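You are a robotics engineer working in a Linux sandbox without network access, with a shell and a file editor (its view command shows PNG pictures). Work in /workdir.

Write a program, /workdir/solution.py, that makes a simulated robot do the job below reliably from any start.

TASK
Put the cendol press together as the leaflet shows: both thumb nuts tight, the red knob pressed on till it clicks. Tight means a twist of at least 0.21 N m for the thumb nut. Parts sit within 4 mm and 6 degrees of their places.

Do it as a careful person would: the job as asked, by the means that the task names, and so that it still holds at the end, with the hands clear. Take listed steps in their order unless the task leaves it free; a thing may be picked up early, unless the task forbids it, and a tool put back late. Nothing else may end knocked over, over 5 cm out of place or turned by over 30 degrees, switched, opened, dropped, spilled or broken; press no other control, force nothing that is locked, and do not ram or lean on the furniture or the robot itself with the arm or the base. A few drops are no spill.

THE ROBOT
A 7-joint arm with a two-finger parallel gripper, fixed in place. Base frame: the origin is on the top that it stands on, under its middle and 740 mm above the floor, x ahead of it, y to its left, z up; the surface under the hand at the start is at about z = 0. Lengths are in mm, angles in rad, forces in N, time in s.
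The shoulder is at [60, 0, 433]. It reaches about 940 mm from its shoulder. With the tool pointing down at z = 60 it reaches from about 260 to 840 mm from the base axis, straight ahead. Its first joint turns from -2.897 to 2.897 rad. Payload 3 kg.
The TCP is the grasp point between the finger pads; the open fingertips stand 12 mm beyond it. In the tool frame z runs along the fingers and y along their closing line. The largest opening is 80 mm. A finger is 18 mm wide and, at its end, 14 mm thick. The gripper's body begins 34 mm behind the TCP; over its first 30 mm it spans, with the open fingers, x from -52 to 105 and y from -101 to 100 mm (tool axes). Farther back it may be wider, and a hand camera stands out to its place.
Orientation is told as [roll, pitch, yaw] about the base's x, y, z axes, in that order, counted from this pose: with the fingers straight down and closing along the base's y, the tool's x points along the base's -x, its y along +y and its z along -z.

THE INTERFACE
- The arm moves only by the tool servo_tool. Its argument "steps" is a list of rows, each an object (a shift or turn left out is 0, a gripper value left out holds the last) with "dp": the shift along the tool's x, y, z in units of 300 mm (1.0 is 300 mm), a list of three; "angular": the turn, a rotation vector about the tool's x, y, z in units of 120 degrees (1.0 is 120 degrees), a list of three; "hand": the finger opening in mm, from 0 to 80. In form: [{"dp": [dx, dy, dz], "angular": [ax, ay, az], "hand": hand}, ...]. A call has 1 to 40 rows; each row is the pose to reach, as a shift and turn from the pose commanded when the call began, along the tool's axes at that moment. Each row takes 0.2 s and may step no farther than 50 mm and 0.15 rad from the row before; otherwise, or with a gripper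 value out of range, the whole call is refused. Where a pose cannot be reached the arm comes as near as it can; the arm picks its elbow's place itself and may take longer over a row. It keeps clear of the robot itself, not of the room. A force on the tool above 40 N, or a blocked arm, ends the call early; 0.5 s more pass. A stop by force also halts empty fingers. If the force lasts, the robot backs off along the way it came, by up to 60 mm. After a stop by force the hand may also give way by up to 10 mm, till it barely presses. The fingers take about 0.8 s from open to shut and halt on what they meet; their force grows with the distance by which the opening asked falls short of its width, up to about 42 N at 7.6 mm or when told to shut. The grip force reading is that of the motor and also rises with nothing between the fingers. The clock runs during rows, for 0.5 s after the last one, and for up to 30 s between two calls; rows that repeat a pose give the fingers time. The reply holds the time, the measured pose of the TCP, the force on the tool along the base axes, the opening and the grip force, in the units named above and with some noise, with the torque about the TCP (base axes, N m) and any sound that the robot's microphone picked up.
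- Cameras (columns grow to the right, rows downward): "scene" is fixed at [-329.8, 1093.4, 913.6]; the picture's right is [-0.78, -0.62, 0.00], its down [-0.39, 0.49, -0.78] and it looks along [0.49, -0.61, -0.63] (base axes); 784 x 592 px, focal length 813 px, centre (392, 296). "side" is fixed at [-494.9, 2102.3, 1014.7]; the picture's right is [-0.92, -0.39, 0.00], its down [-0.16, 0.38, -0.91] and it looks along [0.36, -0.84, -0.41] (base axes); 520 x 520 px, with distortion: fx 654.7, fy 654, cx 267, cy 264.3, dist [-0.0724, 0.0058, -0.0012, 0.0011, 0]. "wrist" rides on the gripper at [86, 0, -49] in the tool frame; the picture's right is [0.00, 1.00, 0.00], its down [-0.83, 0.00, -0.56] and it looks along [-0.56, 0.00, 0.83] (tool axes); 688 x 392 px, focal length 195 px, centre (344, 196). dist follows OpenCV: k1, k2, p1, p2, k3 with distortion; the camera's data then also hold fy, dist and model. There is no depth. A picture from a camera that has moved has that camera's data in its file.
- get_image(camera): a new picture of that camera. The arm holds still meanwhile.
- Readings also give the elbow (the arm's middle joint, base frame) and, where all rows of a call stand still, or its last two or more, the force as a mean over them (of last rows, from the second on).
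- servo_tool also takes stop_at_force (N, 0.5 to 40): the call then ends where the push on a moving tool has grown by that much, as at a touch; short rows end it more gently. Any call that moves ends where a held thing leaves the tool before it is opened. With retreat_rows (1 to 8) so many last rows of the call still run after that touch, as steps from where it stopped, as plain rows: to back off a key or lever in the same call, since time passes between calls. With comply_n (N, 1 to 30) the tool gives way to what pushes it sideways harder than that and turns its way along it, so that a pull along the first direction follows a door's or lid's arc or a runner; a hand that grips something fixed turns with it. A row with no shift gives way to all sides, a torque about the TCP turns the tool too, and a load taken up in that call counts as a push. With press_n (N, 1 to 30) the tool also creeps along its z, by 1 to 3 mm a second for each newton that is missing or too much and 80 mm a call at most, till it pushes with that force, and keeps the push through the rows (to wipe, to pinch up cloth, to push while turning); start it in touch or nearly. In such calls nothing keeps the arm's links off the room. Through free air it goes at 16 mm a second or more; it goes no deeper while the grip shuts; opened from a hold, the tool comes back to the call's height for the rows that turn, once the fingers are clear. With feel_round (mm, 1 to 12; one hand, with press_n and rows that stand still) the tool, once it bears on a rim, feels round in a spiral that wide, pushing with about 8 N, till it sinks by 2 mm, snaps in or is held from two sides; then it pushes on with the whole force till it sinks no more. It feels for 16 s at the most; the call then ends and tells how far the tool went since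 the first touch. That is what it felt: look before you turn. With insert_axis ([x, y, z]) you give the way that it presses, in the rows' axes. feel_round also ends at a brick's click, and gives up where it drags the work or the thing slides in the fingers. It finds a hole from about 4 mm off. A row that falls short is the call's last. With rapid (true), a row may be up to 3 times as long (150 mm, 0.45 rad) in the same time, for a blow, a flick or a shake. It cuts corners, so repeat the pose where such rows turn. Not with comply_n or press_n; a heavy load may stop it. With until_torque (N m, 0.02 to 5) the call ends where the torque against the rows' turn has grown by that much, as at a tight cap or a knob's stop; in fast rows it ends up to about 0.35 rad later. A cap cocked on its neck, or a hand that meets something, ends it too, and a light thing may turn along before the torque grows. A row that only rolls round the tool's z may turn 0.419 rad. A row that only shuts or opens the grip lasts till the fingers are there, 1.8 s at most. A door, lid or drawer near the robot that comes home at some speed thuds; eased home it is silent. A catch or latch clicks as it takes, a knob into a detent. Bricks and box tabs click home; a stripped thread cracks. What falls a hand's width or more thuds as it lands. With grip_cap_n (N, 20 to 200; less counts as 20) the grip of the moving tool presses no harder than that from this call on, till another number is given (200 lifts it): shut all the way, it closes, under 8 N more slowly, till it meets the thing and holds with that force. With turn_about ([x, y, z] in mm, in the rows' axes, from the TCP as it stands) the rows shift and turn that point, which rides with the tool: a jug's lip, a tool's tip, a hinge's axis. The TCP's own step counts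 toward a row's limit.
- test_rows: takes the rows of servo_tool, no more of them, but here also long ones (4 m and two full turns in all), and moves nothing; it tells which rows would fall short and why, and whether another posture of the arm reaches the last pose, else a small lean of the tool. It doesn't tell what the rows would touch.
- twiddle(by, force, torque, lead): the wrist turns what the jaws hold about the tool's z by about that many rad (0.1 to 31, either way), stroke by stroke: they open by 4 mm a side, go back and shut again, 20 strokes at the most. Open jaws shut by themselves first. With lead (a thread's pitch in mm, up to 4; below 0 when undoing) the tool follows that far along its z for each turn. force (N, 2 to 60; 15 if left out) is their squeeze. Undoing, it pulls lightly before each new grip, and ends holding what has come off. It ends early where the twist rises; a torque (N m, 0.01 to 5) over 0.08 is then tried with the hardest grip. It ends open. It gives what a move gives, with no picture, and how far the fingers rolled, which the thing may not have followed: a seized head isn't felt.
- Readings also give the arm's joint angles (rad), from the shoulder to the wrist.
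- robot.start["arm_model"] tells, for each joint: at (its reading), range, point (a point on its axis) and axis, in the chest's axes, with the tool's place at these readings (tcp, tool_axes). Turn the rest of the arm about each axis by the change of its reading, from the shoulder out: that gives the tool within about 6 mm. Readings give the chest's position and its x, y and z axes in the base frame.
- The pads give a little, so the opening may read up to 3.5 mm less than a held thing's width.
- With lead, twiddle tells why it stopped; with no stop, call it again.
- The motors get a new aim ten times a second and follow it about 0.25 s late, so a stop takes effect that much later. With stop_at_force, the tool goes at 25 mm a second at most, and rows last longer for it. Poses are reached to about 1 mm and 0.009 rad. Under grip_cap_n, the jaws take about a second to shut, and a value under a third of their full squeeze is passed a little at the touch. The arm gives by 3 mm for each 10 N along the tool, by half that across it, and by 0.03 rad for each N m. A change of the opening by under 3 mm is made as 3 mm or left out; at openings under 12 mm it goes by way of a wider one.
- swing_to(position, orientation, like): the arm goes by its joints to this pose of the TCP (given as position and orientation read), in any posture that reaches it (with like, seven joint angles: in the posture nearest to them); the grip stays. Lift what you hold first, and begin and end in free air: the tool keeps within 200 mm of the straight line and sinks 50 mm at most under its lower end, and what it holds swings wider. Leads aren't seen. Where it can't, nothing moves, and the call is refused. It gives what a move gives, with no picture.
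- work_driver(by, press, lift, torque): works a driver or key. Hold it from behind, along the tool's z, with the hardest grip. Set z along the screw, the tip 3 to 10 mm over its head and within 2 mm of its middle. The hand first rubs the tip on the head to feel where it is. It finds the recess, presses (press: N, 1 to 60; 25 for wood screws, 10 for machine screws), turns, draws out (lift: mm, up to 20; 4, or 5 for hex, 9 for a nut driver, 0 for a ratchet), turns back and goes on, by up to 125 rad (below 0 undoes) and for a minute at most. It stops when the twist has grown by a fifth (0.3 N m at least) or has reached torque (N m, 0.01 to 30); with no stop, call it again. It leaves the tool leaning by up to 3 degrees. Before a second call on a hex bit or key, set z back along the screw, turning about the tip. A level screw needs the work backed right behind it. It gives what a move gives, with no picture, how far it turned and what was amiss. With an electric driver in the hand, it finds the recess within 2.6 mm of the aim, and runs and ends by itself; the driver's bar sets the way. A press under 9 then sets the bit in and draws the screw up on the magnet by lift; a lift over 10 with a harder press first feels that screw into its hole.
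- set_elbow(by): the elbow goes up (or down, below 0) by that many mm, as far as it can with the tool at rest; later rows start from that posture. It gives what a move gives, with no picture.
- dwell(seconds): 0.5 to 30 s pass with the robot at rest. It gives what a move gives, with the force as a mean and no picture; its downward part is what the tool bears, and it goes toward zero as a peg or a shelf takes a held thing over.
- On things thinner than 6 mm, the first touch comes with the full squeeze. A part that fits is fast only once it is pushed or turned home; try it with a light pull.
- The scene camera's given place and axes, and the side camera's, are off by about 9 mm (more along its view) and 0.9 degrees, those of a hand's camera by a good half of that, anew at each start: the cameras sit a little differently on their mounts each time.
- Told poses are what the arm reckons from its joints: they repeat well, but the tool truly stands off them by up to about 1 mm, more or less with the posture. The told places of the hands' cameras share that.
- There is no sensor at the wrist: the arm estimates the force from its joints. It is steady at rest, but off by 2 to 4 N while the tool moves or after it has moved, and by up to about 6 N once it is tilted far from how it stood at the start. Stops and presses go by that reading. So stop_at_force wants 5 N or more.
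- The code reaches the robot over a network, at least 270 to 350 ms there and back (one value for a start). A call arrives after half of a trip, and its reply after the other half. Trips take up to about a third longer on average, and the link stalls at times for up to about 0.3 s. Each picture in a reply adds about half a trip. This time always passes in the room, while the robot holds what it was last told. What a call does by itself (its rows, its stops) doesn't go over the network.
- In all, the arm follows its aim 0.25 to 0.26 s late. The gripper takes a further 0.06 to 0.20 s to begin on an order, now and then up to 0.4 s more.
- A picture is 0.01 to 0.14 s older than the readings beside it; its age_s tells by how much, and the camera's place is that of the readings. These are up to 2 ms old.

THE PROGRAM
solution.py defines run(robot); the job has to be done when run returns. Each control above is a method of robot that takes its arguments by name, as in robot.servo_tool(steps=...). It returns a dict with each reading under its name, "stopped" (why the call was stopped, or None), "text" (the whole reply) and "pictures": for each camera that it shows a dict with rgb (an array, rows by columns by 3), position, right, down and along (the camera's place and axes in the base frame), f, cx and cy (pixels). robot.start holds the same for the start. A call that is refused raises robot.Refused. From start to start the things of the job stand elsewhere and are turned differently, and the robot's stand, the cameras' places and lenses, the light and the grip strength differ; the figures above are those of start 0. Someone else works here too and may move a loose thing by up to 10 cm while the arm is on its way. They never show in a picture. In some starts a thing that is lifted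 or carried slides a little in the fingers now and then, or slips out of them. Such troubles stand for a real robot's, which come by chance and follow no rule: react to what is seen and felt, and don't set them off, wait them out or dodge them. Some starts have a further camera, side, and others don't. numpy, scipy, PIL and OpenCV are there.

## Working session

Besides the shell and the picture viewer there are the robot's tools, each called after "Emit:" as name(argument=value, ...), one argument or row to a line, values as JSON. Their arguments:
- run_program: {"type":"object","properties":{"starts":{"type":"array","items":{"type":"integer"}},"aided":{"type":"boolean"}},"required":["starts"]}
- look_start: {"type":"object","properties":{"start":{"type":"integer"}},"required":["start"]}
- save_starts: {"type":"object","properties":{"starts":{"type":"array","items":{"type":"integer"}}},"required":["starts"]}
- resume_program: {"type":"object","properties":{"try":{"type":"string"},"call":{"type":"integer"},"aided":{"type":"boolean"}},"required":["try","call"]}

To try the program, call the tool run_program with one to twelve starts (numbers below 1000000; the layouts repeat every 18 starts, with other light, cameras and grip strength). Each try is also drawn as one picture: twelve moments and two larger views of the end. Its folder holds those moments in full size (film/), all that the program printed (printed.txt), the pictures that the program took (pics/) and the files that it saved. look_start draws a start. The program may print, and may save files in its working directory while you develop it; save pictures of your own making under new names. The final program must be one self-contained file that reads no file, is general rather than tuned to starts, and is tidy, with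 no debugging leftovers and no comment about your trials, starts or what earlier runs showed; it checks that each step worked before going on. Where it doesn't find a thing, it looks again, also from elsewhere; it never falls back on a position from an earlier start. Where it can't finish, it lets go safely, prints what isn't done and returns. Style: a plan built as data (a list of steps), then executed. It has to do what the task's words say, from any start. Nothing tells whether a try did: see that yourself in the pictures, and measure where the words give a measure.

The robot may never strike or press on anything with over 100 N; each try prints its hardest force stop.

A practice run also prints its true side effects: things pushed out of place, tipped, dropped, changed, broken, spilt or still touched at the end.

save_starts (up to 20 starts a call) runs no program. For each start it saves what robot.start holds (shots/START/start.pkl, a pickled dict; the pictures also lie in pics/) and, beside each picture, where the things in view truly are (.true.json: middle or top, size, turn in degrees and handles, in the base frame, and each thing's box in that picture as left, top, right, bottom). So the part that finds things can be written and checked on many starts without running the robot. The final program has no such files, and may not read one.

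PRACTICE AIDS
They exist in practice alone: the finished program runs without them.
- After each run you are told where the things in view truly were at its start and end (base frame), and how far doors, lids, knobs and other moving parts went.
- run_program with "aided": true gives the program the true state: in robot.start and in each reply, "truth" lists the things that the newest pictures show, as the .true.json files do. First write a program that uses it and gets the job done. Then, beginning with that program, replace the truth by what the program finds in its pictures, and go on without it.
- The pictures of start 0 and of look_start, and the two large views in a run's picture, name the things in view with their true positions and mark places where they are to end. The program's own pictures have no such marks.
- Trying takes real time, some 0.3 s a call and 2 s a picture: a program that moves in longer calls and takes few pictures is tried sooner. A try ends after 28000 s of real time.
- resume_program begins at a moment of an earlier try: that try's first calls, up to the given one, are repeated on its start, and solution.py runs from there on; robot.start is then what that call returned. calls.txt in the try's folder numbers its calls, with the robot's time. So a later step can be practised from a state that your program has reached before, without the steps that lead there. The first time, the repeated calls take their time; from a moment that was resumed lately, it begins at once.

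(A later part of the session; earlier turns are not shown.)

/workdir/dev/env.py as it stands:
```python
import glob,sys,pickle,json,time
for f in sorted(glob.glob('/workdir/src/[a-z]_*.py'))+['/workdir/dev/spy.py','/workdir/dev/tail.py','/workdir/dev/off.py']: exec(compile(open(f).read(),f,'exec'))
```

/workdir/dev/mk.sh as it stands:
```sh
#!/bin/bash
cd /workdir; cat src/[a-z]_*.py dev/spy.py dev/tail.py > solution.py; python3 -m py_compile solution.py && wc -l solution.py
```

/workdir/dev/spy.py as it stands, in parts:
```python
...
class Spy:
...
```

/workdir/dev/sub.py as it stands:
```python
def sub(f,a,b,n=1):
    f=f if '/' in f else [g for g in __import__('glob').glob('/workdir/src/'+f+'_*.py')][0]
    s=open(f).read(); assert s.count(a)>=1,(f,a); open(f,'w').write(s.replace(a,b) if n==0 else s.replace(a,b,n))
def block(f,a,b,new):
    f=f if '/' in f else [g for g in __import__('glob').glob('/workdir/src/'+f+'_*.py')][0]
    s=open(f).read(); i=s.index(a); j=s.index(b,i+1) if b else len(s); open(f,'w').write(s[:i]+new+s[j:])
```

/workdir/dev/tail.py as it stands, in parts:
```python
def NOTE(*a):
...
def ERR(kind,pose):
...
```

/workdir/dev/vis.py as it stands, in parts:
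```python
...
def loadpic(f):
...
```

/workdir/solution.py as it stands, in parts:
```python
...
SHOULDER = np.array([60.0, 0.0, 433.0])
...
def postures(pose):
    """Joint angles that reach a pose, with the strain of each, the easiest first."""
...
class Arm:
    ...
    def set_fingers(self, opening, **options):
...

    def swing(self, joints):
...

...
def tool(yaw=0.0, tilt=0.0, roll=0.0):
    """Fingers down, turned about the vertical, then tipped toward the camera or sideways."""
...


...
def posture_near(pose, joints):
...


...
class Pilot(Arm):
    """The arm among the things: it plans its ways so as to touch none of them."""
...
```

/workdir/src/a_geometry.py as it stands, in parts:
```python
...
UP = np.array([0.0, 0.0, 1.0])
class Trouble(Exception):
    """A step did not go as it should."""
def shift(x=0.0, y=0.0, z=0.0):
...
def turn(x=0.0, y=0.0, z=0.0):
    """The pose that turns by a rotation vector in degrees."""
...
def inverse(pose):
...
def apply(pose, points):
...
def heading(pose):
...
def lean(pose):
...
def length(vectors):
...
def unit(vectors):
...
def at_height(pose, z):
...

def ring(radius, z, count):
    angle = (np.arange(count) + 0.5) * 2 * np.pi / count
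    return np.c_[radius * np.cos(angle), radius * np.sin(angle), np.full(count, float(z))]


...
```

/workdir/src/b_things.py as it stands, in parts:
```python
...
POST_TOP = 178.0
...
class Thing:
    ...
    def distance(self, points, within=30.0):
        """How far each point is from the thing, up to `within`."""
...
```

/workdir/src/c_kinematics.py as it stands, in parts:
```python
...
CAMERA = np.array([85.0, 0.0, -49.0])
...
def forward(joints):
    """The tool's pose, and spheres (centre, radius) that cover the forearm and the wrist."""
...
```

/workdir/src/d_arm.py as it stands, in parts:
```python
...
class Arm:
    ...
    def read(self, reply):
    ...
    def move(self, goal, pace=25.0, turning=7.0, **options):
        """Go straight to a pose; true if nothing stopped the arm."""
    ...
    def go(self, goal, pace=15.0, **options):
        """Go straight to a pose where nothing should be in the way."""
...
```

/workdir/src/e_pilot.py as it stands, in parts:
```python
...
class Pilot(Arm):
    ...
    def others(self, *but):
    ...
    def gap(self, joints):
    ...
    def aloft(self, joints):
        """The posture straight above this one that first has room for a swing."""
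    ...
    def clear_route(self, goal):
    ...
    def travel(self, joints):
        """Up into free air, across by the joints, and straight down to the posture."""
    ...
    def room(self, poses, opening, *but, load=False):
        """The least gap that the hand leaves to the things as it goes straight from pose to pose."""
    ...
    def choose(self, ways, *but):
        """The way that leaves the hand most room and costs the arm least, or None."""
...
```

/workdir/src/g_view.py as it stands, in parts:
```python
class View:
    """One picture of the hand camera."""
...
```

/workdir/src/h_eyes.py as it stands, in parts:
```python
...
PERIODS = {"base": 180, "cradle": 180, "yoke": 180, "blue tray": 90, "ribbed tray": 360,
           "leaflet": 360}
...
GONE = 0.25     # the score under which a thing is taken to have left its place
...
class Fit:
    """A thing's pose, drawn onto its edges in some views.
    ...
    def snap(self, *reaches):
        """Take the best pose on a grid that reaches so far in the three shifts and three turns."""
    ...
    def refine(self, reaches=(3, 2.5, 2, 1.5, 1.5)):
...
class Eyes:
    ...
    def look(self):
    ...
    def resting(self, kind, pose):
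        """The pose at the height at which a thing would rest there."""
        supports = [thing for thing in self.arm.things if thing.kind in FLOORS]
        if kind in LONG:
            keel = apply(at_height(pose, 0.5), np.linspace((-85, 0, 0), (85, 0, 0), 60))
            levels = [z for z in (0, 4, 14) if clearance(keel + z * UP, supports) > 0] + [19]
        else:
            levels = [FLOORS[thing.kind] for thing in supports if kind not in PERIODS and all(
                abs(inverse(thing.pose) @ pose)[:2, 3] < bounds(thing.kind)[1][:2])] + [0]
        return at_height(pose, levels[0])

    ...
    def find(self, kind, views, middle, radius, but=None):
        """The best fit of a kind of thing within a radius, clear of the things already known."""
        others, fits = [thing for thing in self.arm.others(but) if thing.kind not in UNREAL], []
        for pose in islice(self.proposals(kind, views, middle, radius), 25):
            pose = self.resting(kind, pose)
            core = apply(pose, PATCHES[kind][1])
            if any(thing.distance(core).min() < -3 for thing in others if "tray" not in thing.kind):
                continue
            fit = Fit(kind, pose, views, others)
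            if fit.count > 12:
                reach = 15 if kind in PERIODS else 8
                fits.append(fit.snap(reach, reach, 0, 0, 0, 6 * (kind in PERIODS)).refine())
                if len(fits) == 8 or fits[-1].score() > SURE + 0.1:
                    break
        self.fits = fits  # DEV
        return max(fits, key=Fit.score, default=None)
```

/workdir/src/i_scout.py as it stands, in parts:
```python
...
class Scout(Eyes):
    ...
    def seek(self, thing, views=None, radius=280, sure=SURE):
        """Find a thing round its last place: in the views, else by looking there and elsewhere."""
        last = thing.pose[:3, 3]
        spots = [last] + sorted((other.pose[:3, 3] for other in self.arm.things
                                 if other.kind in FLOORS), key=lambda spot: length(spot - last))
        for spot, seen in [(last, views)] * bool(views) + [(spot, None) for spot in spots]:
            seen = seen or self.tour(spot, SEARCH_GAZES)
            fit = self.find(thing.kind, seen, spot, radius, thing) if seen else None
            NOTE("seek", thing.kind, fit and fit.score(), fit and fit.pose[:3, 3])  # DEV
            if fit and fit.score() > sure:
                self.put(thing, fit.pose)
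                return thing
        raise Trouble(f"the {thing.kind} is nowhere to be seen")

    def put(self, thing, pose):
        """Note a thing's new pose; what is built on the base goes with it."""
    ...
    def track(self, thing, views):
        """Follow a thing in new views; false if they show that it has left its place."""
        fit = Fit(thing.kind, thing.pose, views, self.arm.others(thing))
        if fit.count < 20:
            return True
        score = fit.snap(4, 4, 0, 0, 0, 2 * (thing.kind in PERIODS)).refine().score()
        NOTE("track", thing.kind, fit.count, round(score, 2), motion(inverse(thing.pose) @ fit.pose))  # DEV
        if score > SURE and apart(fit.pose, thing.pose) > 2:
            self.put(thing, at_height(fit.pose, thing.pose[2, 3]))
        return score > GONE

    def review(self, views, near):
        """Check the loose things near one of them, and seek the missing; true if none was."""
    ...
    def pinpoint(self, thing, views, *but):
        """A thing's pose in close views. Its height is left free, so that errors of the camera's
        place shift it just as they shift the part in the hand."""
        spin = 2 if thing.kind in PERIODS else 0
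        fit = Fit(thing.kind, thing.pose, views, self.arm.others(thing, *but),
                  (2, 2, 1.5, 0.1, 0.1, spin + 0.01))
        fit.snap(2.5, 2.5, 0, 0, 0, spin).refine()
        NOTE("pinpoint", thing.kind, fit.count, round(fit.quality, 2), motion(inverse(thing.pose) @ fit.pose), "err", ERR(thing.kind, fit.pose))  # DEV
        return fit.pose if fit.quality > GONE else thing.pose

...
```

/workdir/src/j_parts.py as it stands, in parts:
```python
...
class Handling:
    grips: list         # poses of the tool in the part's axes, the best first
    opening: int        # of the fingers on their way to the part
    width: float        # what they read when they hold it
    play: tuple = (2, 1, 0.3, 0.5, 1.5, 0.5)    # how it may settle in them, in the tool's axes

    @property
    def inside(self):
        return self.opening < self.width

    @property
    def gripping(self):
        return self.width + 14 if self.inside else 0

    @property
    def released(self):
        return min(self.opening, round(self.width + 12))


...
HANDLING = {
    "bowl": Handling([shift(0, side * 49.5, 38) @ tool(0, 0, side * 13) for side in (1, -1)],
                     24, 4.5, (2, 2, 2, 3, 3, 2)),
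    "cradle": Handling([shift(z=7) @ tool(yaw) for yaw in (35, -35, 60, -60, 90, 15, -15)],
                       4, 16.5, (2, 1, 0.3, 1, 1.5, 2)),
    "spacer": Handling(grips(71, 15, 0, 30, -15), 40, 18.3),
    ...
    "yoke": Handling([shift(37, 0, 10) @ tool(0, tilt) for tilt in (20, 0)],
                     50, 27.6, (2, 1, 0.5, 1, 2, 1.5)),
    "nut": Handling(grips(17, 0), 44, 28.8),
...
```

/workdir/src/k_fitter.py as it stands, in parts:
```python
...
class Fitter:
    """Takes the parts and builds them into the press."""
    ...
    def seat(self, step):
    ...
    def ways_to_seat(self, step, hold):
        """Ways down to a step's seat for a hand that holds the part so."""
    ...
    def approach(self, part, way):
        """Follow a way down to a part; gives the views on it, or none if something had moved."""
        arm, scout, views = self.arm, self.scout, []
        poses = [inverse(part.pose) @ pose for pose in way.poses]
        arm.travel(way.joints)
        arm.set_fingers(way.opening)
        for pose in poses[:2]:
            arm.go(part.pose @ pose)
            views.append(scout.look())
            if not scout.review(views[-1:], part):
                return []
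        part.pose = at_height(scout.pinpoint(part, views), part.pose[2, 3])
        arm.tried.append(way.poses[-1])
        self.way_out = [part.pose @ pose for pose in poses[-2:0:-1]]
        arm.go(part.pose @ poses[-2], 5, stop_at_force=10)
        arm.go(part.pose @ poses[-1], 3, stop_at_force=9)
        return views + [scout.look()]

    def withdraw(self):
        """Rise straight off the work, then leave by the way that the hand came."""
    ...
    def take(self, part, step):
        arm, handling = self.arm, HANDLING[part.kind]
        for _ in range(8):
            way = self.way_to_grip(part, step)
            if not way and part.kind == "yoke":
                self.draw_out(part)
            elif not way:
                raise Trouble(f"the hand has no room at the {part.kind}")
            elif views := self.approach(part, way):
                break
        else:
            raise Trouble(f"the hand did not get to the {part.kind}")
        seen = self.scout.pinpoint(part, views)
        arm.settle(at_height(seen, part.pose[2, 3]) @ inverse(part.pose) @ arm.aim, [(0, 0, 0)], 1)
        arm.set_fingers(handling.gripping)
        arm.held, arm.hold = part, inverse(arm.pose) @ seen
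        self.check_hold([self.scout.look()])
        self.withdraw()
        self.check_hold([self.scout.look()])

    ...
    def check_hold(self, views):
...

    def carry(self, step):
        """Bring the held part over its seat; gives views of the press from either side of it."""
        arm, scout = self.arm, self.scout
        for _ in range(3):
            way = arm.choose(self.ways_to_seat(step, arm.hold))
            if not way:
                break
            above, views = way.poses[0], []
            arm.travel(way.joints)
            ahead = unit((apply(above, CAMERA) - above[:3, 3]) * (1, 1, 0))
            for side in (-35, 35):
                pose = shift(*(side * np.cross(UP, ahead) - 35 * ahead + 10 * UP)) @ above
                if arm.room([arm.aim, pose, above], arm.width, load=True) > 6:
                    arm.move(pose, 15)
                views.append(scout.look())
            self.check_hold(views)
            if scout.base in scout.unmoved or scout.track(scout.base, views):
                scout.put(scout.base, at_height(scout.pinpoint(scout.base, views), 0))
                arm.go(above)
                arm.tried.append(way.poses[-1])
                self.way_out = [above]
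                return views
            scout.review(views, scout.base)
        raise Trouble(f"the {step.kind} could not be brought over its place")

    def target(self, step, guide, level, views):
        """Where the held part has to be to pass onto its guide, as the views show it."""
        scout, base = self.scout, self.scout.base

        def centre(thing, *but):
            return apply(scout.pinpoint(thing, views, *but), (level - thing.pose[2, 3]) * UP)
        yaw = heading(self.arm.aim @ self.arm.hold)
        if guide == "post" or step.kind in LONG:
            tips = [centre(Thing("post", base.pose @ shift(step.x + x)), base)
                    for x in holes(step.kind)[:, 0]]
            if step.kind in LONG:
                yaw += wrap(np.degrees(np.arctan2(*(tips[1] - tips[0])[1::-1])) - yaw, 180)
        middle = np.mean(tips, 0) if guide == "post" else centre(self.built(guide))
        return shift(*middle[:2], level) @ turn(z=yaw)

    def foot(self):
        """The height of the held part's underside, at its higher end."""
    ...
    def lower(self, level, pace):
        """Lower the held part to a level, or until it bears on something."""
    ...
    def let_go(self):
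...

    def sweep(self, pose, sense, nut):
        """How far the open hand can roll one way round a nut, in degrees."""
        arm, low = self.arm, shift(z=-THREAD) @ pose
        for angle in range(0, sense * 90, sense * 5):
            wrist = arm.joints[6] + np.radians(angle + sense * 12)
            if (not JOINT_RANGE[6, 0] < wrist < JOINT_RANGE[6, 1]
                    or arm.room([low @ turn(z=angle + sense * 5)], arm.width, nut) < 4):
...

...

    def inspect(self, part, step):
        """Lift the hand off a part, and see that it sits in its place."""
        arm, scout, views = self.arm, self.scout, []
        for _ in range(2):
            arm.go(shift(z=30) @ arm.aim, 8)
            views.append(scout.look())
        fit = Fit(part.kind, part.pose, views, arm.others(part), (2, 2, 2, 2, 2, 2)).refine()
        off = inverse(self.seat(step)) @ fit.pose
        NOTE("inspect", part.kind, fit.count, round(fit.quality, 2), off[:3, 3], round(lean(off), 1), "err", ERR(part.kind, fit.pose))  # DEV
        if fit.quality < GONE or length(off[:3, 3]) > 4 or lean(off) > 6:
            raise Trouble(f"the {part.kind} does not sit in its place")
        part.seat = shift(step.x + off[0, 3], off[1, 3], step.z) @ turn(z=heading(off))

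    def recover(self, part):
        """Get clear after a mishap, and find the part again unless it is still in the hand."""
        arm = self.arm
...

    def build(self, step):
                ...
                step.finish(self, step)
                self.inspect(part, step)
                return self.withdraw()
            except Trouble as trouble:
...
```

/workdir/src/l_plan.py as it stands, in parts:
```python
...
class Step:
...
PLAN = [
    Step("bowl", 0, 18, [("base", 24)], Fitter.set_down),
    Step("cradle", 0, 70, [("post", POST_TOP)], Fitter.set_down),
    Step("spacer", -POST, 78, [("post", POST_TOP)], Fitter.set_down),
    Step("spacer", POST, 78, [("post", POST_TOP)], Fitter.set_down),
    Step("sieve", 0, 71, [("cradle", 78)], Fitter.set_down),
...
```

```bash
cd /workdir && python3 - <<'E'
exec(open('/workdir/dev/sub.py').read())
sub('h','''            if any(thing.distance(core).min() < -3 for thing in others if "tray" not in thing.kind):
''','''            if any(thing.distance(core).min() < (3 if thing.kind == kind else -3)
                   for thing in others if "tray" not in thing.kind):
''')
block('k','    def carry(','    def target(','''    def side_views(self, above, kind):
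        """Views of the press from either side of a pose over it."""
        arm, views = self.arm, []
        ahead = unit((apply(above, CAMERA) - above[:3, 3]) * (1, 1, 0))
        for side in (-45, 45):
            offset = side * np.cross(UP, ahead) - HANDLING[kind].step_back * ahead + 10 * UP
            if arm.room([arm.aim, shift(*offset) @ above, above], arm.width, load=True) > 6:
                arm.move(shift(*offset) @ above, 15)
            views.append(self.scout.look())
        return views

    def carry(self, step):
        """Bring the held part over its seat; gives views of the press from there."""
        arm, scout = self.arm, self.scout
        for _ in range(3):
            way = arm.choose(self.ways_to_seat(step, arm.hold))
            if not way:
                break
            arm.travel(way.joints)
            views = self.side_views(way.poses[0], step.kind)
            self.check_hold(views)
            if scout.base in scout.unmoved or scout.track(scout.base, views):
                scout.put(scout.base, upright(scout.pinpoint(scout.base, views), 0))
                arm.go(way.poses[0])
                arm.tried.append(way.poses[-1])
                self.way_out = way.poses[:1]
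                return views
            scout.review(views, scout.base)
        raise Trouble(f"the {step.kind} could not be brought over its place")

''')
sub('a','''def ring(radius''','''def upright(pose, z):
    return shift(*pose[:2, 3], z) @ turn(z=heading(pose))


def ring(radius''')
sub('k','at_height(scout.pinpoint(part, views), part.pose[2, 3])','upright(scout.pinpoint(part, views), part.pose[2, 3])')
sub('k','at_height(seen, part.pose[2, 3])','upright(seen, part.pose[2, 3])')
sub('i','at_height(fit.pose, thing.pose[2, 3])','upright(fit.pose, thing.pose[2, 3])')
sub('i','self.put(thing, fit.pose)','self.put(thing, self.resting(thing.kind, fit.pose))')
sub('h','return at_height(pose, levels[0])','return upright(pose, levels[0])')
sub('j','''in the tool's axes

''','''in the tool's axes
    step_back: float = 35   # from over its seat, for the camera to see the seat past it

''')
sub('j','(2, 1, 0.5, 1, 2, 1.5))','(2, 1, 0.5, 1, 2, 1.5), -25)')
block('i','        spin = 2 if','        NOTE("pinpoint"','''        spin, slack = 2 * (thing.kind in PERIODS), 0.5 if thing.kind == "post" else 2.0
        fit = Fit(thing.kind, thing.pose, views, self.arm.others(thing, *but),
                  (slack, slack, 0.5, 0.02, 0.02, spin + 0.01))
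        fit.snap(slack, slack, 0, 0, 0, spin).refine()
''')
sub('k','''    def sweep(''','''    def let_slide(self, step):
        """Let a part slide the last way down its guides by itself: in the fingers it would cant."""
        part = self.arm.held
        self.lower(self.foot() - 3, 1)
        self.let_go()
        part.pose = upright(part.pose, step.z)

    def sweep(''')
sub('l','("post", POST_TOP)], Fitter.set_down),\n    Step("nut"','("post", POST_TOP)], Fitter.let_slide),\n    Step("nut"')
block('k','    def inspect(','    def recover(','''    def inspect(self, part, step):
        """Lift the hand off a part, and see that it sits in its place."""
        arm, scout = self.arm, self.scout
        self.withdraw()
        views = self.side_views(arm.aim, part.kind)
        scout.put(scout.base, upright(scout.pinpoint(scout.base, views), 0))
        fit = Fit(part.kind, part.pose, views, arm.others(part), (2, 2, 2, 1, 1, 1)).refine()
        off = inverse(self.seat(step)) @ fit.pose
        NOTE("inspect", part.kind, fit.count, round(fit.quality, 2), off[:3, 3], round(lean(off), 1), "err", ERR(part.kind, fit.pose))  # DEV
        if fit.quality < GONE or length(off[:3, 3]) > 4 or lean(off) > 6:
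            raise Trouble(f"the {part.kind} does not sit in its place")
        part.seat = shift(step.x, 0, step.z) @ turn(z=heading(off))
        part.pose = scout.base.pose @ part.seat

''')
sub('k','''                self.inspect(part, step)
                return self.withdraw()''','''                return self.inspect(part, step)''')
E
dev/mk.sh
```

```text
1661 solution.py
```

Emit:
run_program(
  starts=[16,3,7],
  aided=true,
)

```text
start 16: the program ran to its end; ended at 418 s after 245 calls; force stops 0; side effects: press sieve is still touched; picture: runs/026_start16/film.png
truly, at the start (base frame, mm): press base middle [303.0, 274.0, 89.0], turned 169.0 degrees; enamel bowl middle [345.0, 475.0, 24.0], turned -90.0 degrees; spacer middle [360.0, 85.0, 41.0], turned -90.0 degrees; spacer middle [360.0, -65.0, 41.0], turned -90.0 degrees; cradle plate middle [263.0, 10.0, 23.0], turned -90.0 degrees; yoke bar middle [190.0, 10.0, 25.0], turned -90.0 degrees; sieve cup middle [210.0, 617.0, 15.0], turned -90.0 degrees; barrel middle [370.0, 617.0, 34.0], turned -90.0 degrees; plunger middle [290.0, 617.0, 78.0], turned -90.0 degrees; barrel lid middle [186.0, 449.0, 12.0], turned -69.0 degrees; thumb nut middle [360.0, 38.0, 12.0], turned -90.0 degrees; thumb nut middle [360.0, -18.0, 12.0], turned -90.0 degrees; palm knob middle [307.0, 563.0, 20.0], turned -92.0 degrees; draining tray middle [285.0, 535.0, 7.0], turned -90.0 degrees; cendol press leaflet middle [543.0, 352.0, 133.0], turned -90.0 degrees
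truly, at the end (base frame, mm): press base middle [303.0, 274.0, 89.0], turned 169.0 degrees; enamel bowl middle [303.0, 275.0, 38.0], turned -180.0 degrees; spacer middle [378.0, 259.0, 115.0], turned -91.0 degrees; spacer middle [228.0, 289.0, 115.0], turned -62.0 degrees; cradle plate middle [303.0, 274.0, 74.0], turned 169.0 degrees; yoke bar middle [190.0, 10.0, 25.0], turned -90.0 degrees; sieve cup middle [303.0, 274.0, 202.0], turned 9.0 degrees; barrel middle [370.0, 617.0, 34.0], turned -90.0 degrees; plunger middle [290.0, 617.0, 78.0], turned -90.0 degrees; barrel lid middle [186.0, 449.0, 12.0], turned -69.0 degrees; thumb nut middle [360.0, 38.0, 12.0], turned -90.0 degrees; thumb nut middle [360.0, -18.0, 12.0], turned -90.0 degrees; palm knob middle [307.0, 563.0, 20.0], turned -92.0 degrees; cendol press leaflet middle [543.0, 352.0, 133.0], turned -90.0 degrees; draining tray middle [285.0, 535.0, 7.0], turned -90.0 degrees; ribbed tray middle [285.0, 10.0, 10.0], turned -90.0 degrees
Trying again: the arm did not swing as planned.
Trying again: the arm did not swing as planned.
Trying again: the arm did not swing as planned.
Stopping: the arm did not swing as planned. Not fitted: sieve, barrel, plunger, lid, yoke, nut, nut, knob.

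start 3: the program ran to its end; ended at 886 s after 561 calls; force stops 0; side effects: press nut is still touched; picture: runs/026_start3/film.png
truly, at the start (base frame, mm): press base middle [309.0, 169.0, 89.0], turned -112.0 degrees; enamel bowl middle [355.0, 382.0, 24.0], turned -91.0 degrees; spacer middle [321.0, -4.0, 41.0], turned 33.0 degrees; spacer middle [339.0, -178.0, 41.0], turned 45.0 degrees; cradle plate middle [263.0, -90.0, 23.0], turned -90.0 degrees; yoke bar middle [190.0, -90.0, 25.0], turned -90.0 degrees; sieve cup middle [223.0, 527.0, 15.0], turned -91.0 degrees; barrel middle [383.0, 524.0, 34.0], turned -91.0 degrees; plunger middle [315.0, 491.0, 78.0], turned -80.0 degrees; barrel lid middle [221.0, 445.0, 12.0], turned -91.0 degrees; thumb nut middle [360.0, -62.0, 12.0], turned -90.0 degrees; thumb nut middle [360.0, -118.0, 12.0], turned -90.0 degrees; palm knob middle [210.0, 363.0, 20.0], turned 92.0 degrees; draining tray middle [296.0, 444.0, 7.0], turned -91.0 degrees; green napkin middle [288.0, 690.0, 15.0], its own corners [[259.0, 669.0, 1.0], [233.0, 700.0, 30.0], [226.0, 751.0, 3.0], [384.0, 616.0, 1.0]], 29% lying open
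truly, at the end (base frame, mm): press base middle [309.0, 169.0, 89.0], turned -112.0 degrees; enamel bowl middle [310.0, 170.0, 38.0], turned 123.0 degrees; spacer middle [281.0, 98.0, 115.0], turned 60.0 degrees; spacer middle [337.0, 239.0, 115.0], turned 104.0 degrees; cradle plate middle [309.0, 169.0, 74.0], turned -112.0 degrees; yoke bar middle [309.0, 169.0, 158.0], turned 68.0 degrees; sieve cup middle [310.0, 169.0, 82.0], turned 92.0 degrees; barrel middle [310.0, 170.0, 112.0], turned -93.0 degrees; plunger middle [310.0, 170.0, 156.0], turned 111.0 degrees; barrel lid middle [310.0, 170.0, 144.0], turned -93.0 degrees; thumb nut middle [425.0, 15.0, 177.0], turned -41.0 degrees; thumb nut middle [364.0, -116.0, 12.0], turned -82.0 degrees; palm knob middle [210.0, 363.0, 20.0], turned 92.0 degrees; cendol press leaflet middle [553.0, 150.0, 133.0], turned -87.0 degrees; ribbed tray middle [285.0, -90.0, 10.0], turned -90.0 degrees
Trying again: the arm did not swing as planned.
Trying again: the arm did not swing as planned.
Trying again: the arm was stopped on its way.
Trying again: the arm did not swing as planned.
Trying again: the arm did not swing as planned.
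Stopping: the arm did not swing as planned. Not fitted: nut, nut, knob.

start 7: the program ran to its end; ended at 665 s after 404 calls; force stops 0; side effects: none; picture: runs/026_start7/film.png
truly, at the start (base frame, mm): press base middle [437.0, -8.0, 89.0], turned -52.0 degrees; enamel bowl middle [555.0, 100.0, 24.0], turned -95.0 degrees; spacer middle [234.0, -216.0, 41.0], turned 158.0 degrees; spacer middle [271.0, -73.0, 37.0], turned 112.0 degrees; cradle plate middle [193.0, -179.0, 23.0], turned -135.0 degrees; yoke bar middle [141.0, -127.0, 25.0], turned -135.0 degrees; sieve cup middle [600.0, 286.0, 15.0], turned -141.0 degrees; barrel middle [700.0, 161.0, 34.0], turned -141.0 degrees; plunger middle [636.0, 208.0, 78.0], turned 4.0 degrees; barrel lid middle [536.0, 235.0, 12.0], turned -141.0 degrees; thumb nut middle [281.0, -228.0, 12.0], turned -135.0 degrees; thumb nut middle [242.0, -267.0, 12.0], turned -135.0 degrees; palm knob middle [438.0, 178.0, 20.0], turned 70.0 degrees; cendol press leaflet middle [530.0, -251.0, 133.0], turned -136.0 degrees; ribbed tray middle [209.0, -194.0, 10.0], turned -135.0 degrees; draining tray middle [583.0, 176.0, 7.0], turned -141.0 degrees
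truly, at the end (base frame, mm): press base middle [437.0, -8.0, 89.0], turned -52.0 degrees; enamel bowl middle [438.0, -8.0, 38.0], turned -169.0 degrees; spacer middle [390.0, 52.0, 115.0], turned -171.0 degrees; spacer middle [484.0, -68.0, 115.0], turned 120.0 degrees; cradle plate middle [437.0, -8.0, 74.0], turned 128.0 degrees; yoke bar middle [206.0, -192.0, 25.0], turned -133.0 degrees; sieve cup middle [436.0, -9.0, 82.0], turned 7.0 degrees; barrel middle [437.0, -10.0, 112.0], turned -123.0 degrees; plunger middle [437.0, -10.0, 156.0], turned -156.0 degrees; barrel lid middle [437.0, -10.0, 144.0], turned -155.0 degrees; thumb nut middle [281.0, -228.0, 12.0], turned -135.0 degrees; thumb nut middle [242.0, -267.0, 12.0], turned -135.0 degrees; palm knob middle [438.0, 178.0, 20.0], turned 70.0 degrees; ribbed tray middle [209.0, -194.0, 10.0], turned -135.0 degrees; cendol press leaflet middle [530.0, -251.0, 133.0], turned -136.0 degrees
Trying again: the arm did not swing as planned.
Stopping: the arm did not swing as planned. Not fitted: yoke, nut, nut, knob.
```

```bash
cd /workdir && for s in 16 3 7; do echo == $s; grep -B3 -m2 "Trying again" runs/026_start$s/log.txt | sed 's/F\[.*w\([0-9]\)/w\1/' | cut -c1-260; done; grep -h REFUSED runs/026*/log.txt | cut -c1-200 | sort | uniq -c; grep -B3 "was stopped" runs/026_start3/log.txt | cut -c1-260
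```

```text
== 16
## STEP spacer 76.0 cpu 22
172 t300.9 swing  p[359.4,-65.0,190.2] o[0.0,0.258,-0.527] w30.4/0.1 q[-0.18,-0.03,-0.05,2.85,0.14,0.57,0.17]  
173 t302.4 swing  p[359.7,-64.6,190.2] o[0.0,0.258,-0.526] w30.4/0.1 q[-0.18,-0.03,-0.05,2.85,0.13,0.57,0.17]  
>> Trying again: the arm did not swing as planned.
--
239 t407.4 swing  p[309.2,393.1,243.5] o[0.09,-0.199,2.013] w57.7/25.6 q[0.23,0.13,0.73,2.52,0.27,0.52,-1.3]  
240 t410.0 swing  p[303.3,273.5,213.3] o[-0.002,-0.358,2.594] w57.7/25.1 q[-0.06,-0.0,0.84,2.74,0.65,0.6,-2.4]  
241 t411.4 swing  p[303.2,273.7,213.3] o[0.0,-0.356,2.594] w57.7/25.0 q[-0.06,-0.0,0.84,2.74,0.65,0.6,-2.4]  
>> Trying again: the arm did not swing as planned.
== 3
## STEP spacer -76.0 cpu 16
127 t219.7 swing  p[321.3,-3.3,189.7] o[-0.005,0.522,-0.007] w5.3/0.0 q[0.73,0.01,-0.73,2.8,-0.0,0.86,0.0]  
128 t221.1 swing  p[321.4,-3.2,189.7] o[-0.005,0.522,-0.005] w5.3/0.1 q[0.73,0.01,-0.73,2.8,-0.0,0.86,-0.0]  
>> Trying again: the arm did not swing as planned.
--
## STEP spacer 76.0 cpu 21
178 t301.5 swing  p[339.0,-177.3,189.8] o[0.005,0.265,-0.524] w29.7/0.0 q[-0.08,0.04,-0.48,2.76,0.02,0.61,-0.05]  
179 t303.0 swing  p[339.1,-177.5,190.1] o[0.003,0.265,-0.522] w29.7/0.1 q[-0.08,0.04,-0.48,2.76,0.02,0.61,-0.05]  
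>> Trying again: the arm did not swing as planned.
== 7
## MOVED yoke [ 173. -159.   25.] [ 206. -192.   25.] tilt 0
397 t652.8 swing  p[232.0,-244.2,223.0] o[-0.002,0.559,-0.956] w60.4/0.0 q[-0.4,0.01,-0.56,2.66,0.0,1.03,-0.0]  
398 t654.2 swing  p[231.9,-244.2,223.0] o[-0.002,0.559,-0.956] w60.4/0.0 q[-0.4,0.01,-0.56,2.66,0.0,1.03,-0.0]  
>> Trying again: the arm did not swing as planned.
      9 REFUSED swing_to it found no way there; nothing moved
457 picture yoke_take
## gauge yoke 74 0.91 0.91 [ 0.    0.03  0.08 -0.09 -0.11 -0.04] [-0.21  0.02  0.17  0.03 -0.14  0.01] err [-0.4 -0.5 -0.   0.1]
458 t741.2 swing  p[367.5,-166.0,179.1] o[-0.005,0.342,-1.576] F[-1.8,1.1,-2.5] M[-0.11,-0.01,-0.04] w0.0/30.8 q[-0.94,0.1,0.38,2.73,0.48,0.56,0.57] the held thing left the tool; the commanded pose is now the  
>> Trying again: the arm was stopped on its way.
```

```bash
cd /workdir && sed -n '/^456 /,/^475 /p' runs/026_start3/log.txt | grep -v "track\|picture" | sed 's/F\[.*w\([0-9]\)/w\1/' | cut -c1-220; echo; sed -n '/STEP nut/,$p' runs/026_start3/log.txt | grep -v "track\|picture\|gauge\|pinp" | sed 's/F\[.*w\([0-9]\)/w\1/' | cut -c1-200 | tail -22
```

```text
456 t738.5 servo7  p[273.6,-126.8,93.4] o[-0.002,0.347,-1.571] w27.4/42.6 q[-0.89,0.35,0.35,2.88,0.96,0.22,0.05]  
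## gauge yoke 74 0.91 0.91 [ 0.    0.03  0.08 -0.09 -0.11 -0.04] [-0.21  0.02  0.17  0.03 -0.14  0.01] err [-0.4 -0.5 -0.   0.1]
458 t741.2 swing  p[367.5,-166.0,179.1] o[-0.005,0.342,-1.576] w0.0/30.8 q[-0.94,0.1,0.38,2.73,0.48,0.56,0.57] the held thing left the tool; the commanded pose is now the  
>> Trying again: the arm was stopped on its way.
459 t742.7 servo1  p[366.6,-165.5,178.7] o[-0.004,0.344,-1.576] w39.9/0.1 q[-0.95,0.1,0.38,2.74,0.49,0.55,0.56]  {'mean force': [-1.62,0.61,-1.15]}
460 t744.4 swing  p[295.2,-143.7,239.8] o[0.005,0.349,-1.185] w39.9/0.0 q[-0.7,-0.27,0.08,2.91,0.28,0.82,0.33]  
## MOVED yoke [274. -90.  89.] [ 323. -155.   21.] tilt 156
462 t746.6 swing  p[368.8,-129.5,222.7] o[0.002,0.561,-0.395] w39.9/0.1 q[-0.43,0.09,0.03,2.54,-0.0,1.07,0.0]  
464 t748.8 swing  p[327.0,-67.3,239.5] o[-0.005,0.35,0.393] w39.9/0.0 q[-0.12,-0.27,-0.05,2.91,-0.27,0.82,-0.34]  
## seek yoke 0.6136595230446931 [ 323.61 -155.14   14.42]
466 t752.3 swing  p[303.4,-121.0,190.2] o[-0.002,0.876,0.483] w39.9/0.1 q[-1.03,0.27,0.82,2.64,-0.71,1.24,-0.07]  
467 t753.8 servo1  p[303.3,-120.8,190.1] o[-0.002,0.876,0.485] w0.0/33.4 q[-1.03,0.27,0.82,2.64,-0.71,1.24,-0.07]  {'mean force': [-3.52,-1.21,1.27]}
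468 t754.8 servo1  p[303.3,-120.8,190.1] o[-0.002,0.876,0.485] w0.0/33.7 q[-1.03,0.27,0.82,2.64,-0.71,1.24,-0.07]  {'mean force': [-3.53,-1.24,1.25]}
470 t757.6 servo7  p[303.3,-121.7,96.5] o[-0.002,0.876,0.484] w0.0/32.8 q[-0.9,0.63,0.61,2.52,-0.97,1.2,0.16]  
## pinpoint yoke 230 0.45 [ 0.52 -1.25  0.45 -0.   -0.   -0.3 ] err [-0.3 -1.2 10.4  0.4]
472 t761.7 servo13 {'stop_at_force': 10} p[265.7,-107.2,46.7] o[-0.002,0.876,0.477] w0.0/33.1 q[-0.84,0.76,0.5,2.53,-1.09,1.12,0.3]  
473 t763.8 servo6 {'stop_at_force': 9} p[265.2,-107.0,31.8] o[-0.002,0.876,0.477] w0.0/33.3 q[-0.84,0.82,0.48,2.5,-1.13,1.12,0.32]  
475 t767.7 servo13 {'stop_at_force': 12} p[316.4,-105.6,32.1] o[0.0,0.878,0.485] w0.0/33.3 q[-0.78,0.85,0.51,2.37,-1.04,1.18,0.26]  

538 t861.8 swing  p[360.6,-61.0,190.2] o[0.0,0.0,1.572] w39.6/0.1 q[0.89,-0.19,-1.29,2.97,-0.69,0.29,-1.3]  
539 t863.1 servo1  p[360.7,-61.0,190.1] o[0.002,0.002,1.572] w43.6/0.1 q[0.89,-0.19,-1.29,2.97,-0.69,0.29,-1.3]  {'mean force': [0.3,0.78,1.76]}
540 t864.1 servo1  p[360.7,-61.0,190.2] o[0.002,0.002,1.572] w43.6/0.0 q[0.89,-0.19,-1.29,2.97,-0.69,0.29,-1.3]  {'mean force': [0.26,0.8,1.74]}
542 t867.5 servo7  p[360.9,-61.4,85.5] o[-0.004,0.002,1.571] w43.6/0.0 q[2.02,-0.56,-2.58,2.69,-1.7,0.29,-0.5]  
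544 t871.3 servo11 {'stop_at_force': 10} p[361.0,-61.0,35.8] o[-0.004,0.0,1.571] w43.6/0.0 q[1.92,-0.82,-2.54,2.58,-1.92,0.45,-0.4]  
545 t873.4 servo6 {'stop_at_force': 9} p[360.7,-61.0,21.3] o[-0.004,0.0,1.571] w43.6/0.0 q[1.94,-0.87,-2.56,2.55,-1.96,0.47,-0.37]  
547 t875.7 servo1  p[360.7,-61.0,21.1] o[-0.004,0.0,1.571] w28.1/43.3 q[1.94,-0.87,-2.56,2.55,-1.96,0.47,-0.37]  {'mean force': [-0.07,-0.31,-0.1]}
549 t877.5 servo2  p[360.6,-60.8,35.7] o[-0.004,0.002,1.571] w28.1/42.7 q[1.92,-0.82,-2.54,2.58,-1.92,0.45,-0.39]  
550 t879.7 servo7  p[360.9,-61.0,86.1] o[-0.004,0.0,1.571] w28.1/42.8 q[1.87,-0.62,-2.45,2.7,-1.72,0.38,-0.52]  
REFUSED swing_to it found no way there; nothing moved
552 t882.6 swing  p[421.8,15.0,186.0] o[-0.272,0.199,2.431] w28.1/43.0 q[1.82,-0.35,-2.13,2.71,-1.99,0.11,-0.87]  
REFUSED swing_to it found no way there; nothing moved
REFUSED swing_to it found no way there; nothing moved
>> Trying again: the arm did not swing as planned.
REFUSED swing_to it found no way there; nothing moved
REFUSED swing_to it found no way there; nothing moved
REFUSED swing_to it found no way there; nothing moved
>> Trying again: the arm did not swing as planned.
REFUSED swing_to it found no way there; nothing moved
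REFUSED swing_to it found no way there; nothing moved
REFUSED swing_to it found no way there; nothing moved
>> Stopping: the arm did not swing as planned. Not fitted: nut, nut, knob.
```

```bash
cd /workdir && cat >> dev/vis.py <<'E'

def revive(f):
    """Fitter in the state at a saved picture; gives fitter, view"""
    f=sorted(glob.glob(f))[-1]; p=loadpic(f)
    class R: start=dict(p['reading'],pictures={'wrist':p})
    F=Fitter(R); a=F.arm; s=F.scout; s.told_mount=p['told']; s.mount=p['mount']; s.grey=p['grey']
    a.things=[Thing(*t) for t in p['things']]; a.hold=p['hold']; a.held=None if p['held'] is None else a.things[p['held']]
    if len(a.things)>2: s.base=one(a.things,'base')
    v=View(p,s); v.pic=p; v.tag=f.split('/')[-1][:-4]
    return F,v
E
sed -i "s/s.log.write(f'REFUSED {name} {e}\\\\n')/s.log.write(f'REFUSED {name} {e} {np.round(k.get(\"like\",0),2)} {np.round(k.get(\"position\",0))}\\\\n')/" dev/spy.py; grep REFUSED dev/spy.py
cat > /tmp/t.py <<'E'
exec(open('/workdir/dev/vis.py').read())
F,v=revive('runs/026_start3/551*'); arm=F.arm
for q in (arm.joints,np.array([1.82,-0.35,-2.13,2.71,-1.99,0.11,-0.87])):
    arm.joints=q
    w=arm.choose(F.ways_to_seat(PLAN[9],arm.hold)); r=arm.clear_route(arm.aloft(w.joints)); print(r)
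    for a,b in zip(r,r[1:]):
        for j in np.linspace(a,b,7): P=forward(j)[0]; print('   ',j,P[:3,3].round(),round(180-lean(P)),round(arm.gap(j)))
E
python3 /tmp/t.py
```

```text
                s.log.write(f'REFUSED {name} {e} {np.round(k.get("like",0),2)} {np.round(k.get("position",0))}\n'); raise
[[ 1.87 -0.62 -2.45  2.7  -1.72  0.38 -0.53]
 [ 1.95  0.26 -1.72  2.72 -2.59 -0.53 -1.44]]
    [ 1.87 -0.62 -2.45  2.7  -1.72  0.38 -0.53] [360. -60.  86.] 0 30
    [ 1.88 -0.47 -2.33  2.7  -1.86  0.23 -0.68] [405. -29. 139.] 12 30
    [ 1.9  -0.32 -2.21  2.7  -2.01  0.07 -0.83] [421.  15. 185.] 19 30
    [ 1.91 -0.18 -2.09  2.71 -2.16 -0.08 -0.98] [409.  59. 216.] 21 30
    [ 1.92 -0.03 -1.96  2.71 -2.3  -0.23 -1.14] [375.  93. 232.] 19 30
    [ 1.94  0.12 -1.84  2.71 -2.45 -0.38 -1.29] [329. 107. 237.] 12 30
    [ 1.95  0.26 -1.72  2.72 -2.59 -0.53 -1.44] [281.  99. 239.] 0 30
[[ 1.82 -0.35 -2.13  2.71 -1.99  0.11 -0.87]
 [ 1.95  0.26 -1.72  2.72 -2.59 -0.53 -1.44]]
    [ 1.82 -0.35 -2.13  2.71 -1.99  0.11 -0.87] [424.  16. 188.] 19 30
    [ 1.84 -0.25 -2.06  2.71 -2.09  0.   -0.97] [418.  46. 209.] 22 30
    [ 1.86 -0.15 -1.99  2.71 -2.19 -0.1  -1.06] [402.  73. 223.] 22 30
    [ 1.89 -0.04 -1.92  2.71 -2.29 -0.21 -1.16] [376.  94. 231.] 19 30
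    [ 1.91  0.06 -1.85  2.71 -2.39 -0.32 -1.25] [346. 105. 234.] 15 30
    [ 1.93  0.16 -1.79  2.71 -2.49 -0.43 -1.35] [313. 107. 236.] 8 30
    [ 1.95  0.26 -1.72  2.72 -2.59 -0.53 -1.44] [281.  99. 239.] 0 30
```

```bash
cd /workdir && cat src/[a-z]_*.py dev/spy.py - > solution.py <<'E'
def NOTE(*a): pass
def run(robot):
    robot=Spy(robot); a=Pilot(robot); az=-22
    def P(r,z,yaw=0): return shift(60,0,z)@turn(z=az)@shift(r)@tool(yaw)
    def home(): 
        a.swing(postures(P(370,209))[0][0])
    def rr(): return np.round([length((a.pose[:3,3]-SHOULDER)[:2]),a.pose[2,3],180-lean(a.pose)]),a.joints,np.round(a.reply['elbow'])
    a.move(at_height(a.aim,335)); a.swing(postures(P(400,330))[0][0]); home()
    for r in (300,280,260,240,220):
        ok=a.move(P(r,209),8); print('servo',r,ok,*rr())
    a.move(P(370,209),8); home()
    for by in (-40,-90):
        a.read(robot.set_elbow(by=by)); print('elbow',by,*rr())
        for r in (280,240,220):
            ok=a.move(P(r,209),8); print('servo',r,ok,*rr())
        a.move(P(370,209),8); print('back',*rr()); home()
    for r in (270,240,220):
        J=postures(P(r,209))[0][0]; print('want',J)
        try:
            a.swing(J); print('swing',r,*rr())
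            for z,y in ((181,0),(181,60),(181,-60),(181,0),(225,0),(209,0)):
                ok=a.move(P(r,z,y),8); print('  ',z,y,ok,*rr())
            ok=a.move(P(370,209),8); print('back',ok,*rr())
        except robot.Refused as e: print('refused',r,e)
        home()
E
```

```text
(no output)
```

Emit:
run_program(
  starts=[3],
  aided=true,
)

```text
start 3: the program ran to its end; ended at 141 s after 49 calls; force stops 0; side effects: none; picture: runs/027_start3/film.png
truly, at the start (base frame, mm): press base middle [309.0, 169.0, 89.0], turned -112.0 degrees; enamel bowl middle [355.0, 382.0, 24.0], turned -91.0 degrees; spacer middle [321.0, -4.0, 41.0], turned 33.0 degrees; spacer middle [339.0, -178.0, 41.0], turned 45.0 degrees; cradle plate middle [263.0, -90.0, 23.0], turned -90.0 degrees; yoke bar middle [190.0, -90.0, 25.0], turned -90.0 degrees; sieve cup middle [223.0, 527.0, 15.0], turned -91.0 degrees; barrel middle [383.0, 524.0, 34.0], turned -91.0 degrees; plunger middle [315.0, 491.0, 78.0], turned -80.0 degrees; barrel lid middle [221.0, 445.0, 12.0], turned -91.0 degrees; thumb nut middle [360.0, -62.0, 12.0], turned -90.0 degrees; thumb nut middle [360.0, -118.0, 12.0], turned -90.0 degrees; palm knob middle [210.0, 363.0, 20.0], turned 92.0 degrees; draining tray middle [296.0, 444.0, 7.0], turned -91.0 degrees; green napkin middle [288.0, 690.0, 15.0], its own corners [[259.0, 669.0, 1.0], [233.0, 700.0, 30.0], [226.0, 751.0, 3.0], [384.0, 616.0, 1.0]], 29% lying open
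truly, at the end (base frame, mm): press base middle [309.0, 169.0, 89.0], turned -112.0 degrees; enamel bowl middle [355.0, 382.0, 24.0], turned -91.0 degrees; spacer middle [321.0, -4.0, 41.0], turned 33.0 degrees; spacer middle [339.0, -178.0, 41.0], turned 45.0 degrees; cradle plate middle [263.0, -90.0, 23.0], turned -90.0 degrees; yoke bar middle [190.0, -90.0, 25.0], turned -90.0 degrees; sieve cup middle [223.0, 527.0, 15.0], turned -91.0 degrees; barrel middle [383.0, 524.0, 34.0], turned -91.0 degrees; plunger middle [315.0, 491.0, 78.0], turned -80.0 degrees; barrel lid middle [221.0, 445.0, 12.0], turned -91.0 degrees; thumb nut middle [360.0, -62.0, 12.0], turned -90.0 degrees; thumb nut middle [360.0, -118.0, 12.0], turned -90.0 degrees; palm knob middle [210.0, 363.0, 20.0], turned 92.0 degrees; ribbed tray middle [285.0, -90.0, 10.0], turned -90.0 degrees; cendol press leaflet middle [553.0, 150.0, 133.0], turned -87.0 degrees
1.58  1.36 -0.88] [ 79. 320. 498.]
back [370. 208.   0.] [-1.78 -1.37  1.63  2.68  1.53  1.37 -0.93] [205. 287. 492.]
want [-1.41  0.3   1.2   2.64  2.51 -0.48 -2.4 ]
swing 270 [270. 209.   0.] [-1.42  0.29  1.21  2.64  2.5  -0.47 -2.39] [ 155. -105.  727.]
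   181 0 True [270. 180.   0.] [-1.2   0.34  1.02  2.67  2.34 -0.41 -2.21] [ 178. -111.  717.]
   181 60 True [270. 181.   0.] [-1.37  0.45  1.22  2.71  2.12 -0.49 -3.03] [ 168. -143.  706.]
   181 -60 True [271. 181.   0.] [-0.96  0.27  0.72  2.61  2.62 -0.37 -1.48] [188. -88. 720.]
   181 0 True [270. 181.   0.] [-1.18  0.33  0.99  2.65  2.39 -0.4  -2.26] [ 179. -109.  717.]
   225 0 True [270. 225.   0.] [-1.52  0.26  1.29  2.62  2.62 -0.51 -2.52] [144. -98. 733.]
   209 0 True [270. 209.   0.] [-1.4   0.29  1.19  2.63  2.53 -0.47 -2.43] [ 156. -105.  727.]
back True [370. 209.   0.] [-0.81  0.39  0.53  2.25  2.78 -0.57 -2.77] [ 219. -108.  697.]
want [-1.62  0.27  1.43  2.74  2.47 -0.45 -2.33]
swing 240 [240. 209.   0.] [-1.64  0.3   1.48  2.76  2.41 -0.46 -2.25] [ 134. -107.  732.]
   181 0 True [239. 181.   0.] [-1.36  0.31  1.22  2.78  2.25 -0.38 -2.06] [ 162. -105.  725.]
   181 60 True [241. 181.   0.] [-1.46  0.39  1.32  2.81  2.11 -0.44 -2.97] [ 155. -127.  718.]
   181 -60 True [240. 181.   0.] [-1.04  0.21  0.81  2.71  2.63 -0.32 -1.46] [173. -75. 730.]
   181 0 True [240. 181.   0.] [-1.26  0.27  1.07  2.74  2.42 -0.35 -2.27] [167. -93. 727.]
   225 0 True [240. 225.   0.] [-1.76  0.19  1.51  2.71  2.71 -0.46 -2.61] [129. -79. 742.]
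   209 0 True [240. 209.   0.] [-1.59  0.24  1.38  2.73  2.55 -0.43 -2.42] [139. -92. 736.]
back True [370. 209.   0.] [-0.81  0.39  0.52  2.25  2.78 -0.57 -2.78] [ 219. -108.  697.]
want [ 1.37 -0.27 -1.53  2.81  2.46 -0.43 -2.28]
swing 220 [220. 209.   0.] [ 1.36 -0.32 -1.5   2.84  2.34 -0.46 -2.14] [ 121. -109.  735.]
   181 0 True [220. 181.   0.] [ 1.68 -0.3  -1.79  2.86  2.2  -0.36 -1.97] [ 152. -100.  730.]
   181 60 True [220. 181.   0.] [ 1.62 -0.34 -1.73  2.88  2.1  -0.39 -2.92] [ 147. -113.  727.]
   181 -60 True [220. 181.   0.] [ 1.99 -0.18 -2.2   2.78  2.61 -0.29 -1.41] [164. -69. 735.]
   181 0 True [220. 181.   0.] [ 1.76 -0.25 -1.91  2.82  2.35 -0.33 -2.15] [156. -88. 733.]
   225 0 True [220. 225.   0.] [ 1.18 -0.26 -1.36  2.79  2.56 -0.47 -2.4 ] [109. -91. 743.]
   209 0 True [220. 209.   0.] [ 1.38 -0.24 -1.56  2.8   2.52 -0.42 -2.36] [126. -89. 740.]
back True [370. 209.   0.] [ 2.33 -0.39 -2.62  2.25  2.78 -0.57 -2.77] [ 219. -107.  697.]
```

```bash
cd /workdir && head -16 runs/027*/printed.txt; grep "servo[0-9]* " runs/027*/log.txt | sed -n '16,19p' | cut -c1-170
```

```text
servo 300 True [300. 209.   0.] [-0.62 -0.19  0.29  3.03  0.2   0.3  -0.13] [ 87.  10. 758.]
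servo 280 True [280. 209.   0.] [-1.21 -0.41  1.13  3.03  0.94  0.47 -0.61] [ 97. 114. 737.]
servo 260 True [260. 209.   0.] [-1.37 -1.01  1.5   3.03  1.43  1.02 -0.86] [ 88. 275. 606.]
servo 240 False [259. 209.   0.] [-1.38 -1.23  1.56  3.03  1.52  1.23 -0.87] [ 83. 307. 541.]
servo 220 False [258. 209.   0.] [-1.37 -1.36  1.6   3.03  1.57  1.35 -0.87] [ 80. 319. 498.]
elbow -40 [370. 209.   0.] [-1.83 -0.48  1.65  2.74  0.98  0.59 -0.68] [179. 126. 710.]
servo 280 True [280. 209.   0.] [-1.35 -0.56  1.32  3.    1.13  0.61 -0.73] [105. 165. 711.]
servo 240 False [258. 209.   0.] [-1.37 -1.23  1.56  3.03  1.52  1.23 -0.87] [ 82. 308. 541.]
servo 220 False [258. 208.   0.] [-1.37 -1.35  1.6   3.03  1.57  1.35 -0.87] [ 80. 319. 500.]
back [370. 209.   0.] [-1.77 -1.37  1.63  2.69  1.53  1.37 -0.92] [201. 289. 490.]
elbow -90 [370. 209.   0.] [-1.83 -0.58  1.66  2.73  1.09  0.67 -0.75] [185. 153. 693.]
servo 280 True [280. 209.   0.] [-1.39 -0.64  1.38  3.    1.21  0.68 -0.78] [108. 189. 695.]
servo 240 False [259. 208.   0.] [-1.37 -1.23  1.56  3.03  1.53  1.23 -0.88] [ 82. 308. 540.]
servo 220 False [258. 209.   0.] [-1.37 -1.36  1.6   3.04  1.58  1.36 -0.88] [ 79. 320. 498.]
back [370. 208.   0.] [-1.78 -1.37  1.63  2.68  1.53  1.37 -0.93] [205. 287. 492.]
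want [-1.41  0.3   1.2   2.64  2.51 -0.48 -2.4 ]
>> servo 240 False [258. 209.   0.] [-1.37 -1.23  1.56  3.03  1.52  1.23 -0.87] [ 82. 308. 541.]
14 t31.1 servo5  p[299.5,-97.1,208.5] o[-0.002,0.0,-0.389] F[-1.5,-1.4,-0.4] M[-0.02,0.02,0.15] w79.9/0.1 q[-1.37,-1.35,1.6,3.03,1.57,1.35,-0.87]  {'out of reach,approach
>> servo 220 False [258. 208.   0.] [-1.37 -1.35  1.6   3.03  1.57  1.35 -0.87] [ 80. 319. 500.]
15 t34.9 servo14  p[403.3,-137.6,208.9] o[0.0,0.002,-0.379] F[0.3,0.7,-1.2] M[-0.33,-0.04,0.0] w79.9/0.1 q[-1.77,-1.37,1.63,2.69,1.53,1.37,-0.92]  
```

```bash
cd /workdir && cat src/[a-z]_*.py dev/spy.py - > solution.py <<'E'
def NOTE(*a): pass
def run(robot):
    robot=Spy(robot); a=Pilot(robot); az=-22
    def P(r,z,yaw=0): return shift(60,0,z)@turn(z=az)@shift(r)@tool(yaw)
    a.set_fingers(28); a.move(at_height(a.aim,335)); a.swing(postures(P(400,330))[0][0]); a.swing(postures(P(370,209))[0][0])
    A=np.array([1.82,-0.35,-2.13,2.71,-1.99,0.11,-0.87]); B=np.array([1.95,0.26,-1.72,2.72,-2.59,-0.53,-1.44])
    def sw(q,tag):
        try: a.swing(q); print(tag,'ok',a.joints-q); return True
        except robot.Refused as e: print(tag,'refused',q,str(e)[:30])
    sw(np.array([0.89,-0.19,-1.29,2.97,-0.69,0.29,-1.3]),'pre'); sw(A,'A')
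    for f in (1,.83,.66,.5,.33,.16):
        if sw(A+(B-A)*f,f): sw(A,'A')
    for z in (225,209):
        q=posture_near(at_height(forward(B)[0],z),B)
        if sw(q,z): 
            print(a.move(at_height(a.aim,239),5),a.joints); sw(A,'A')
E
```

```text
(no output)
```

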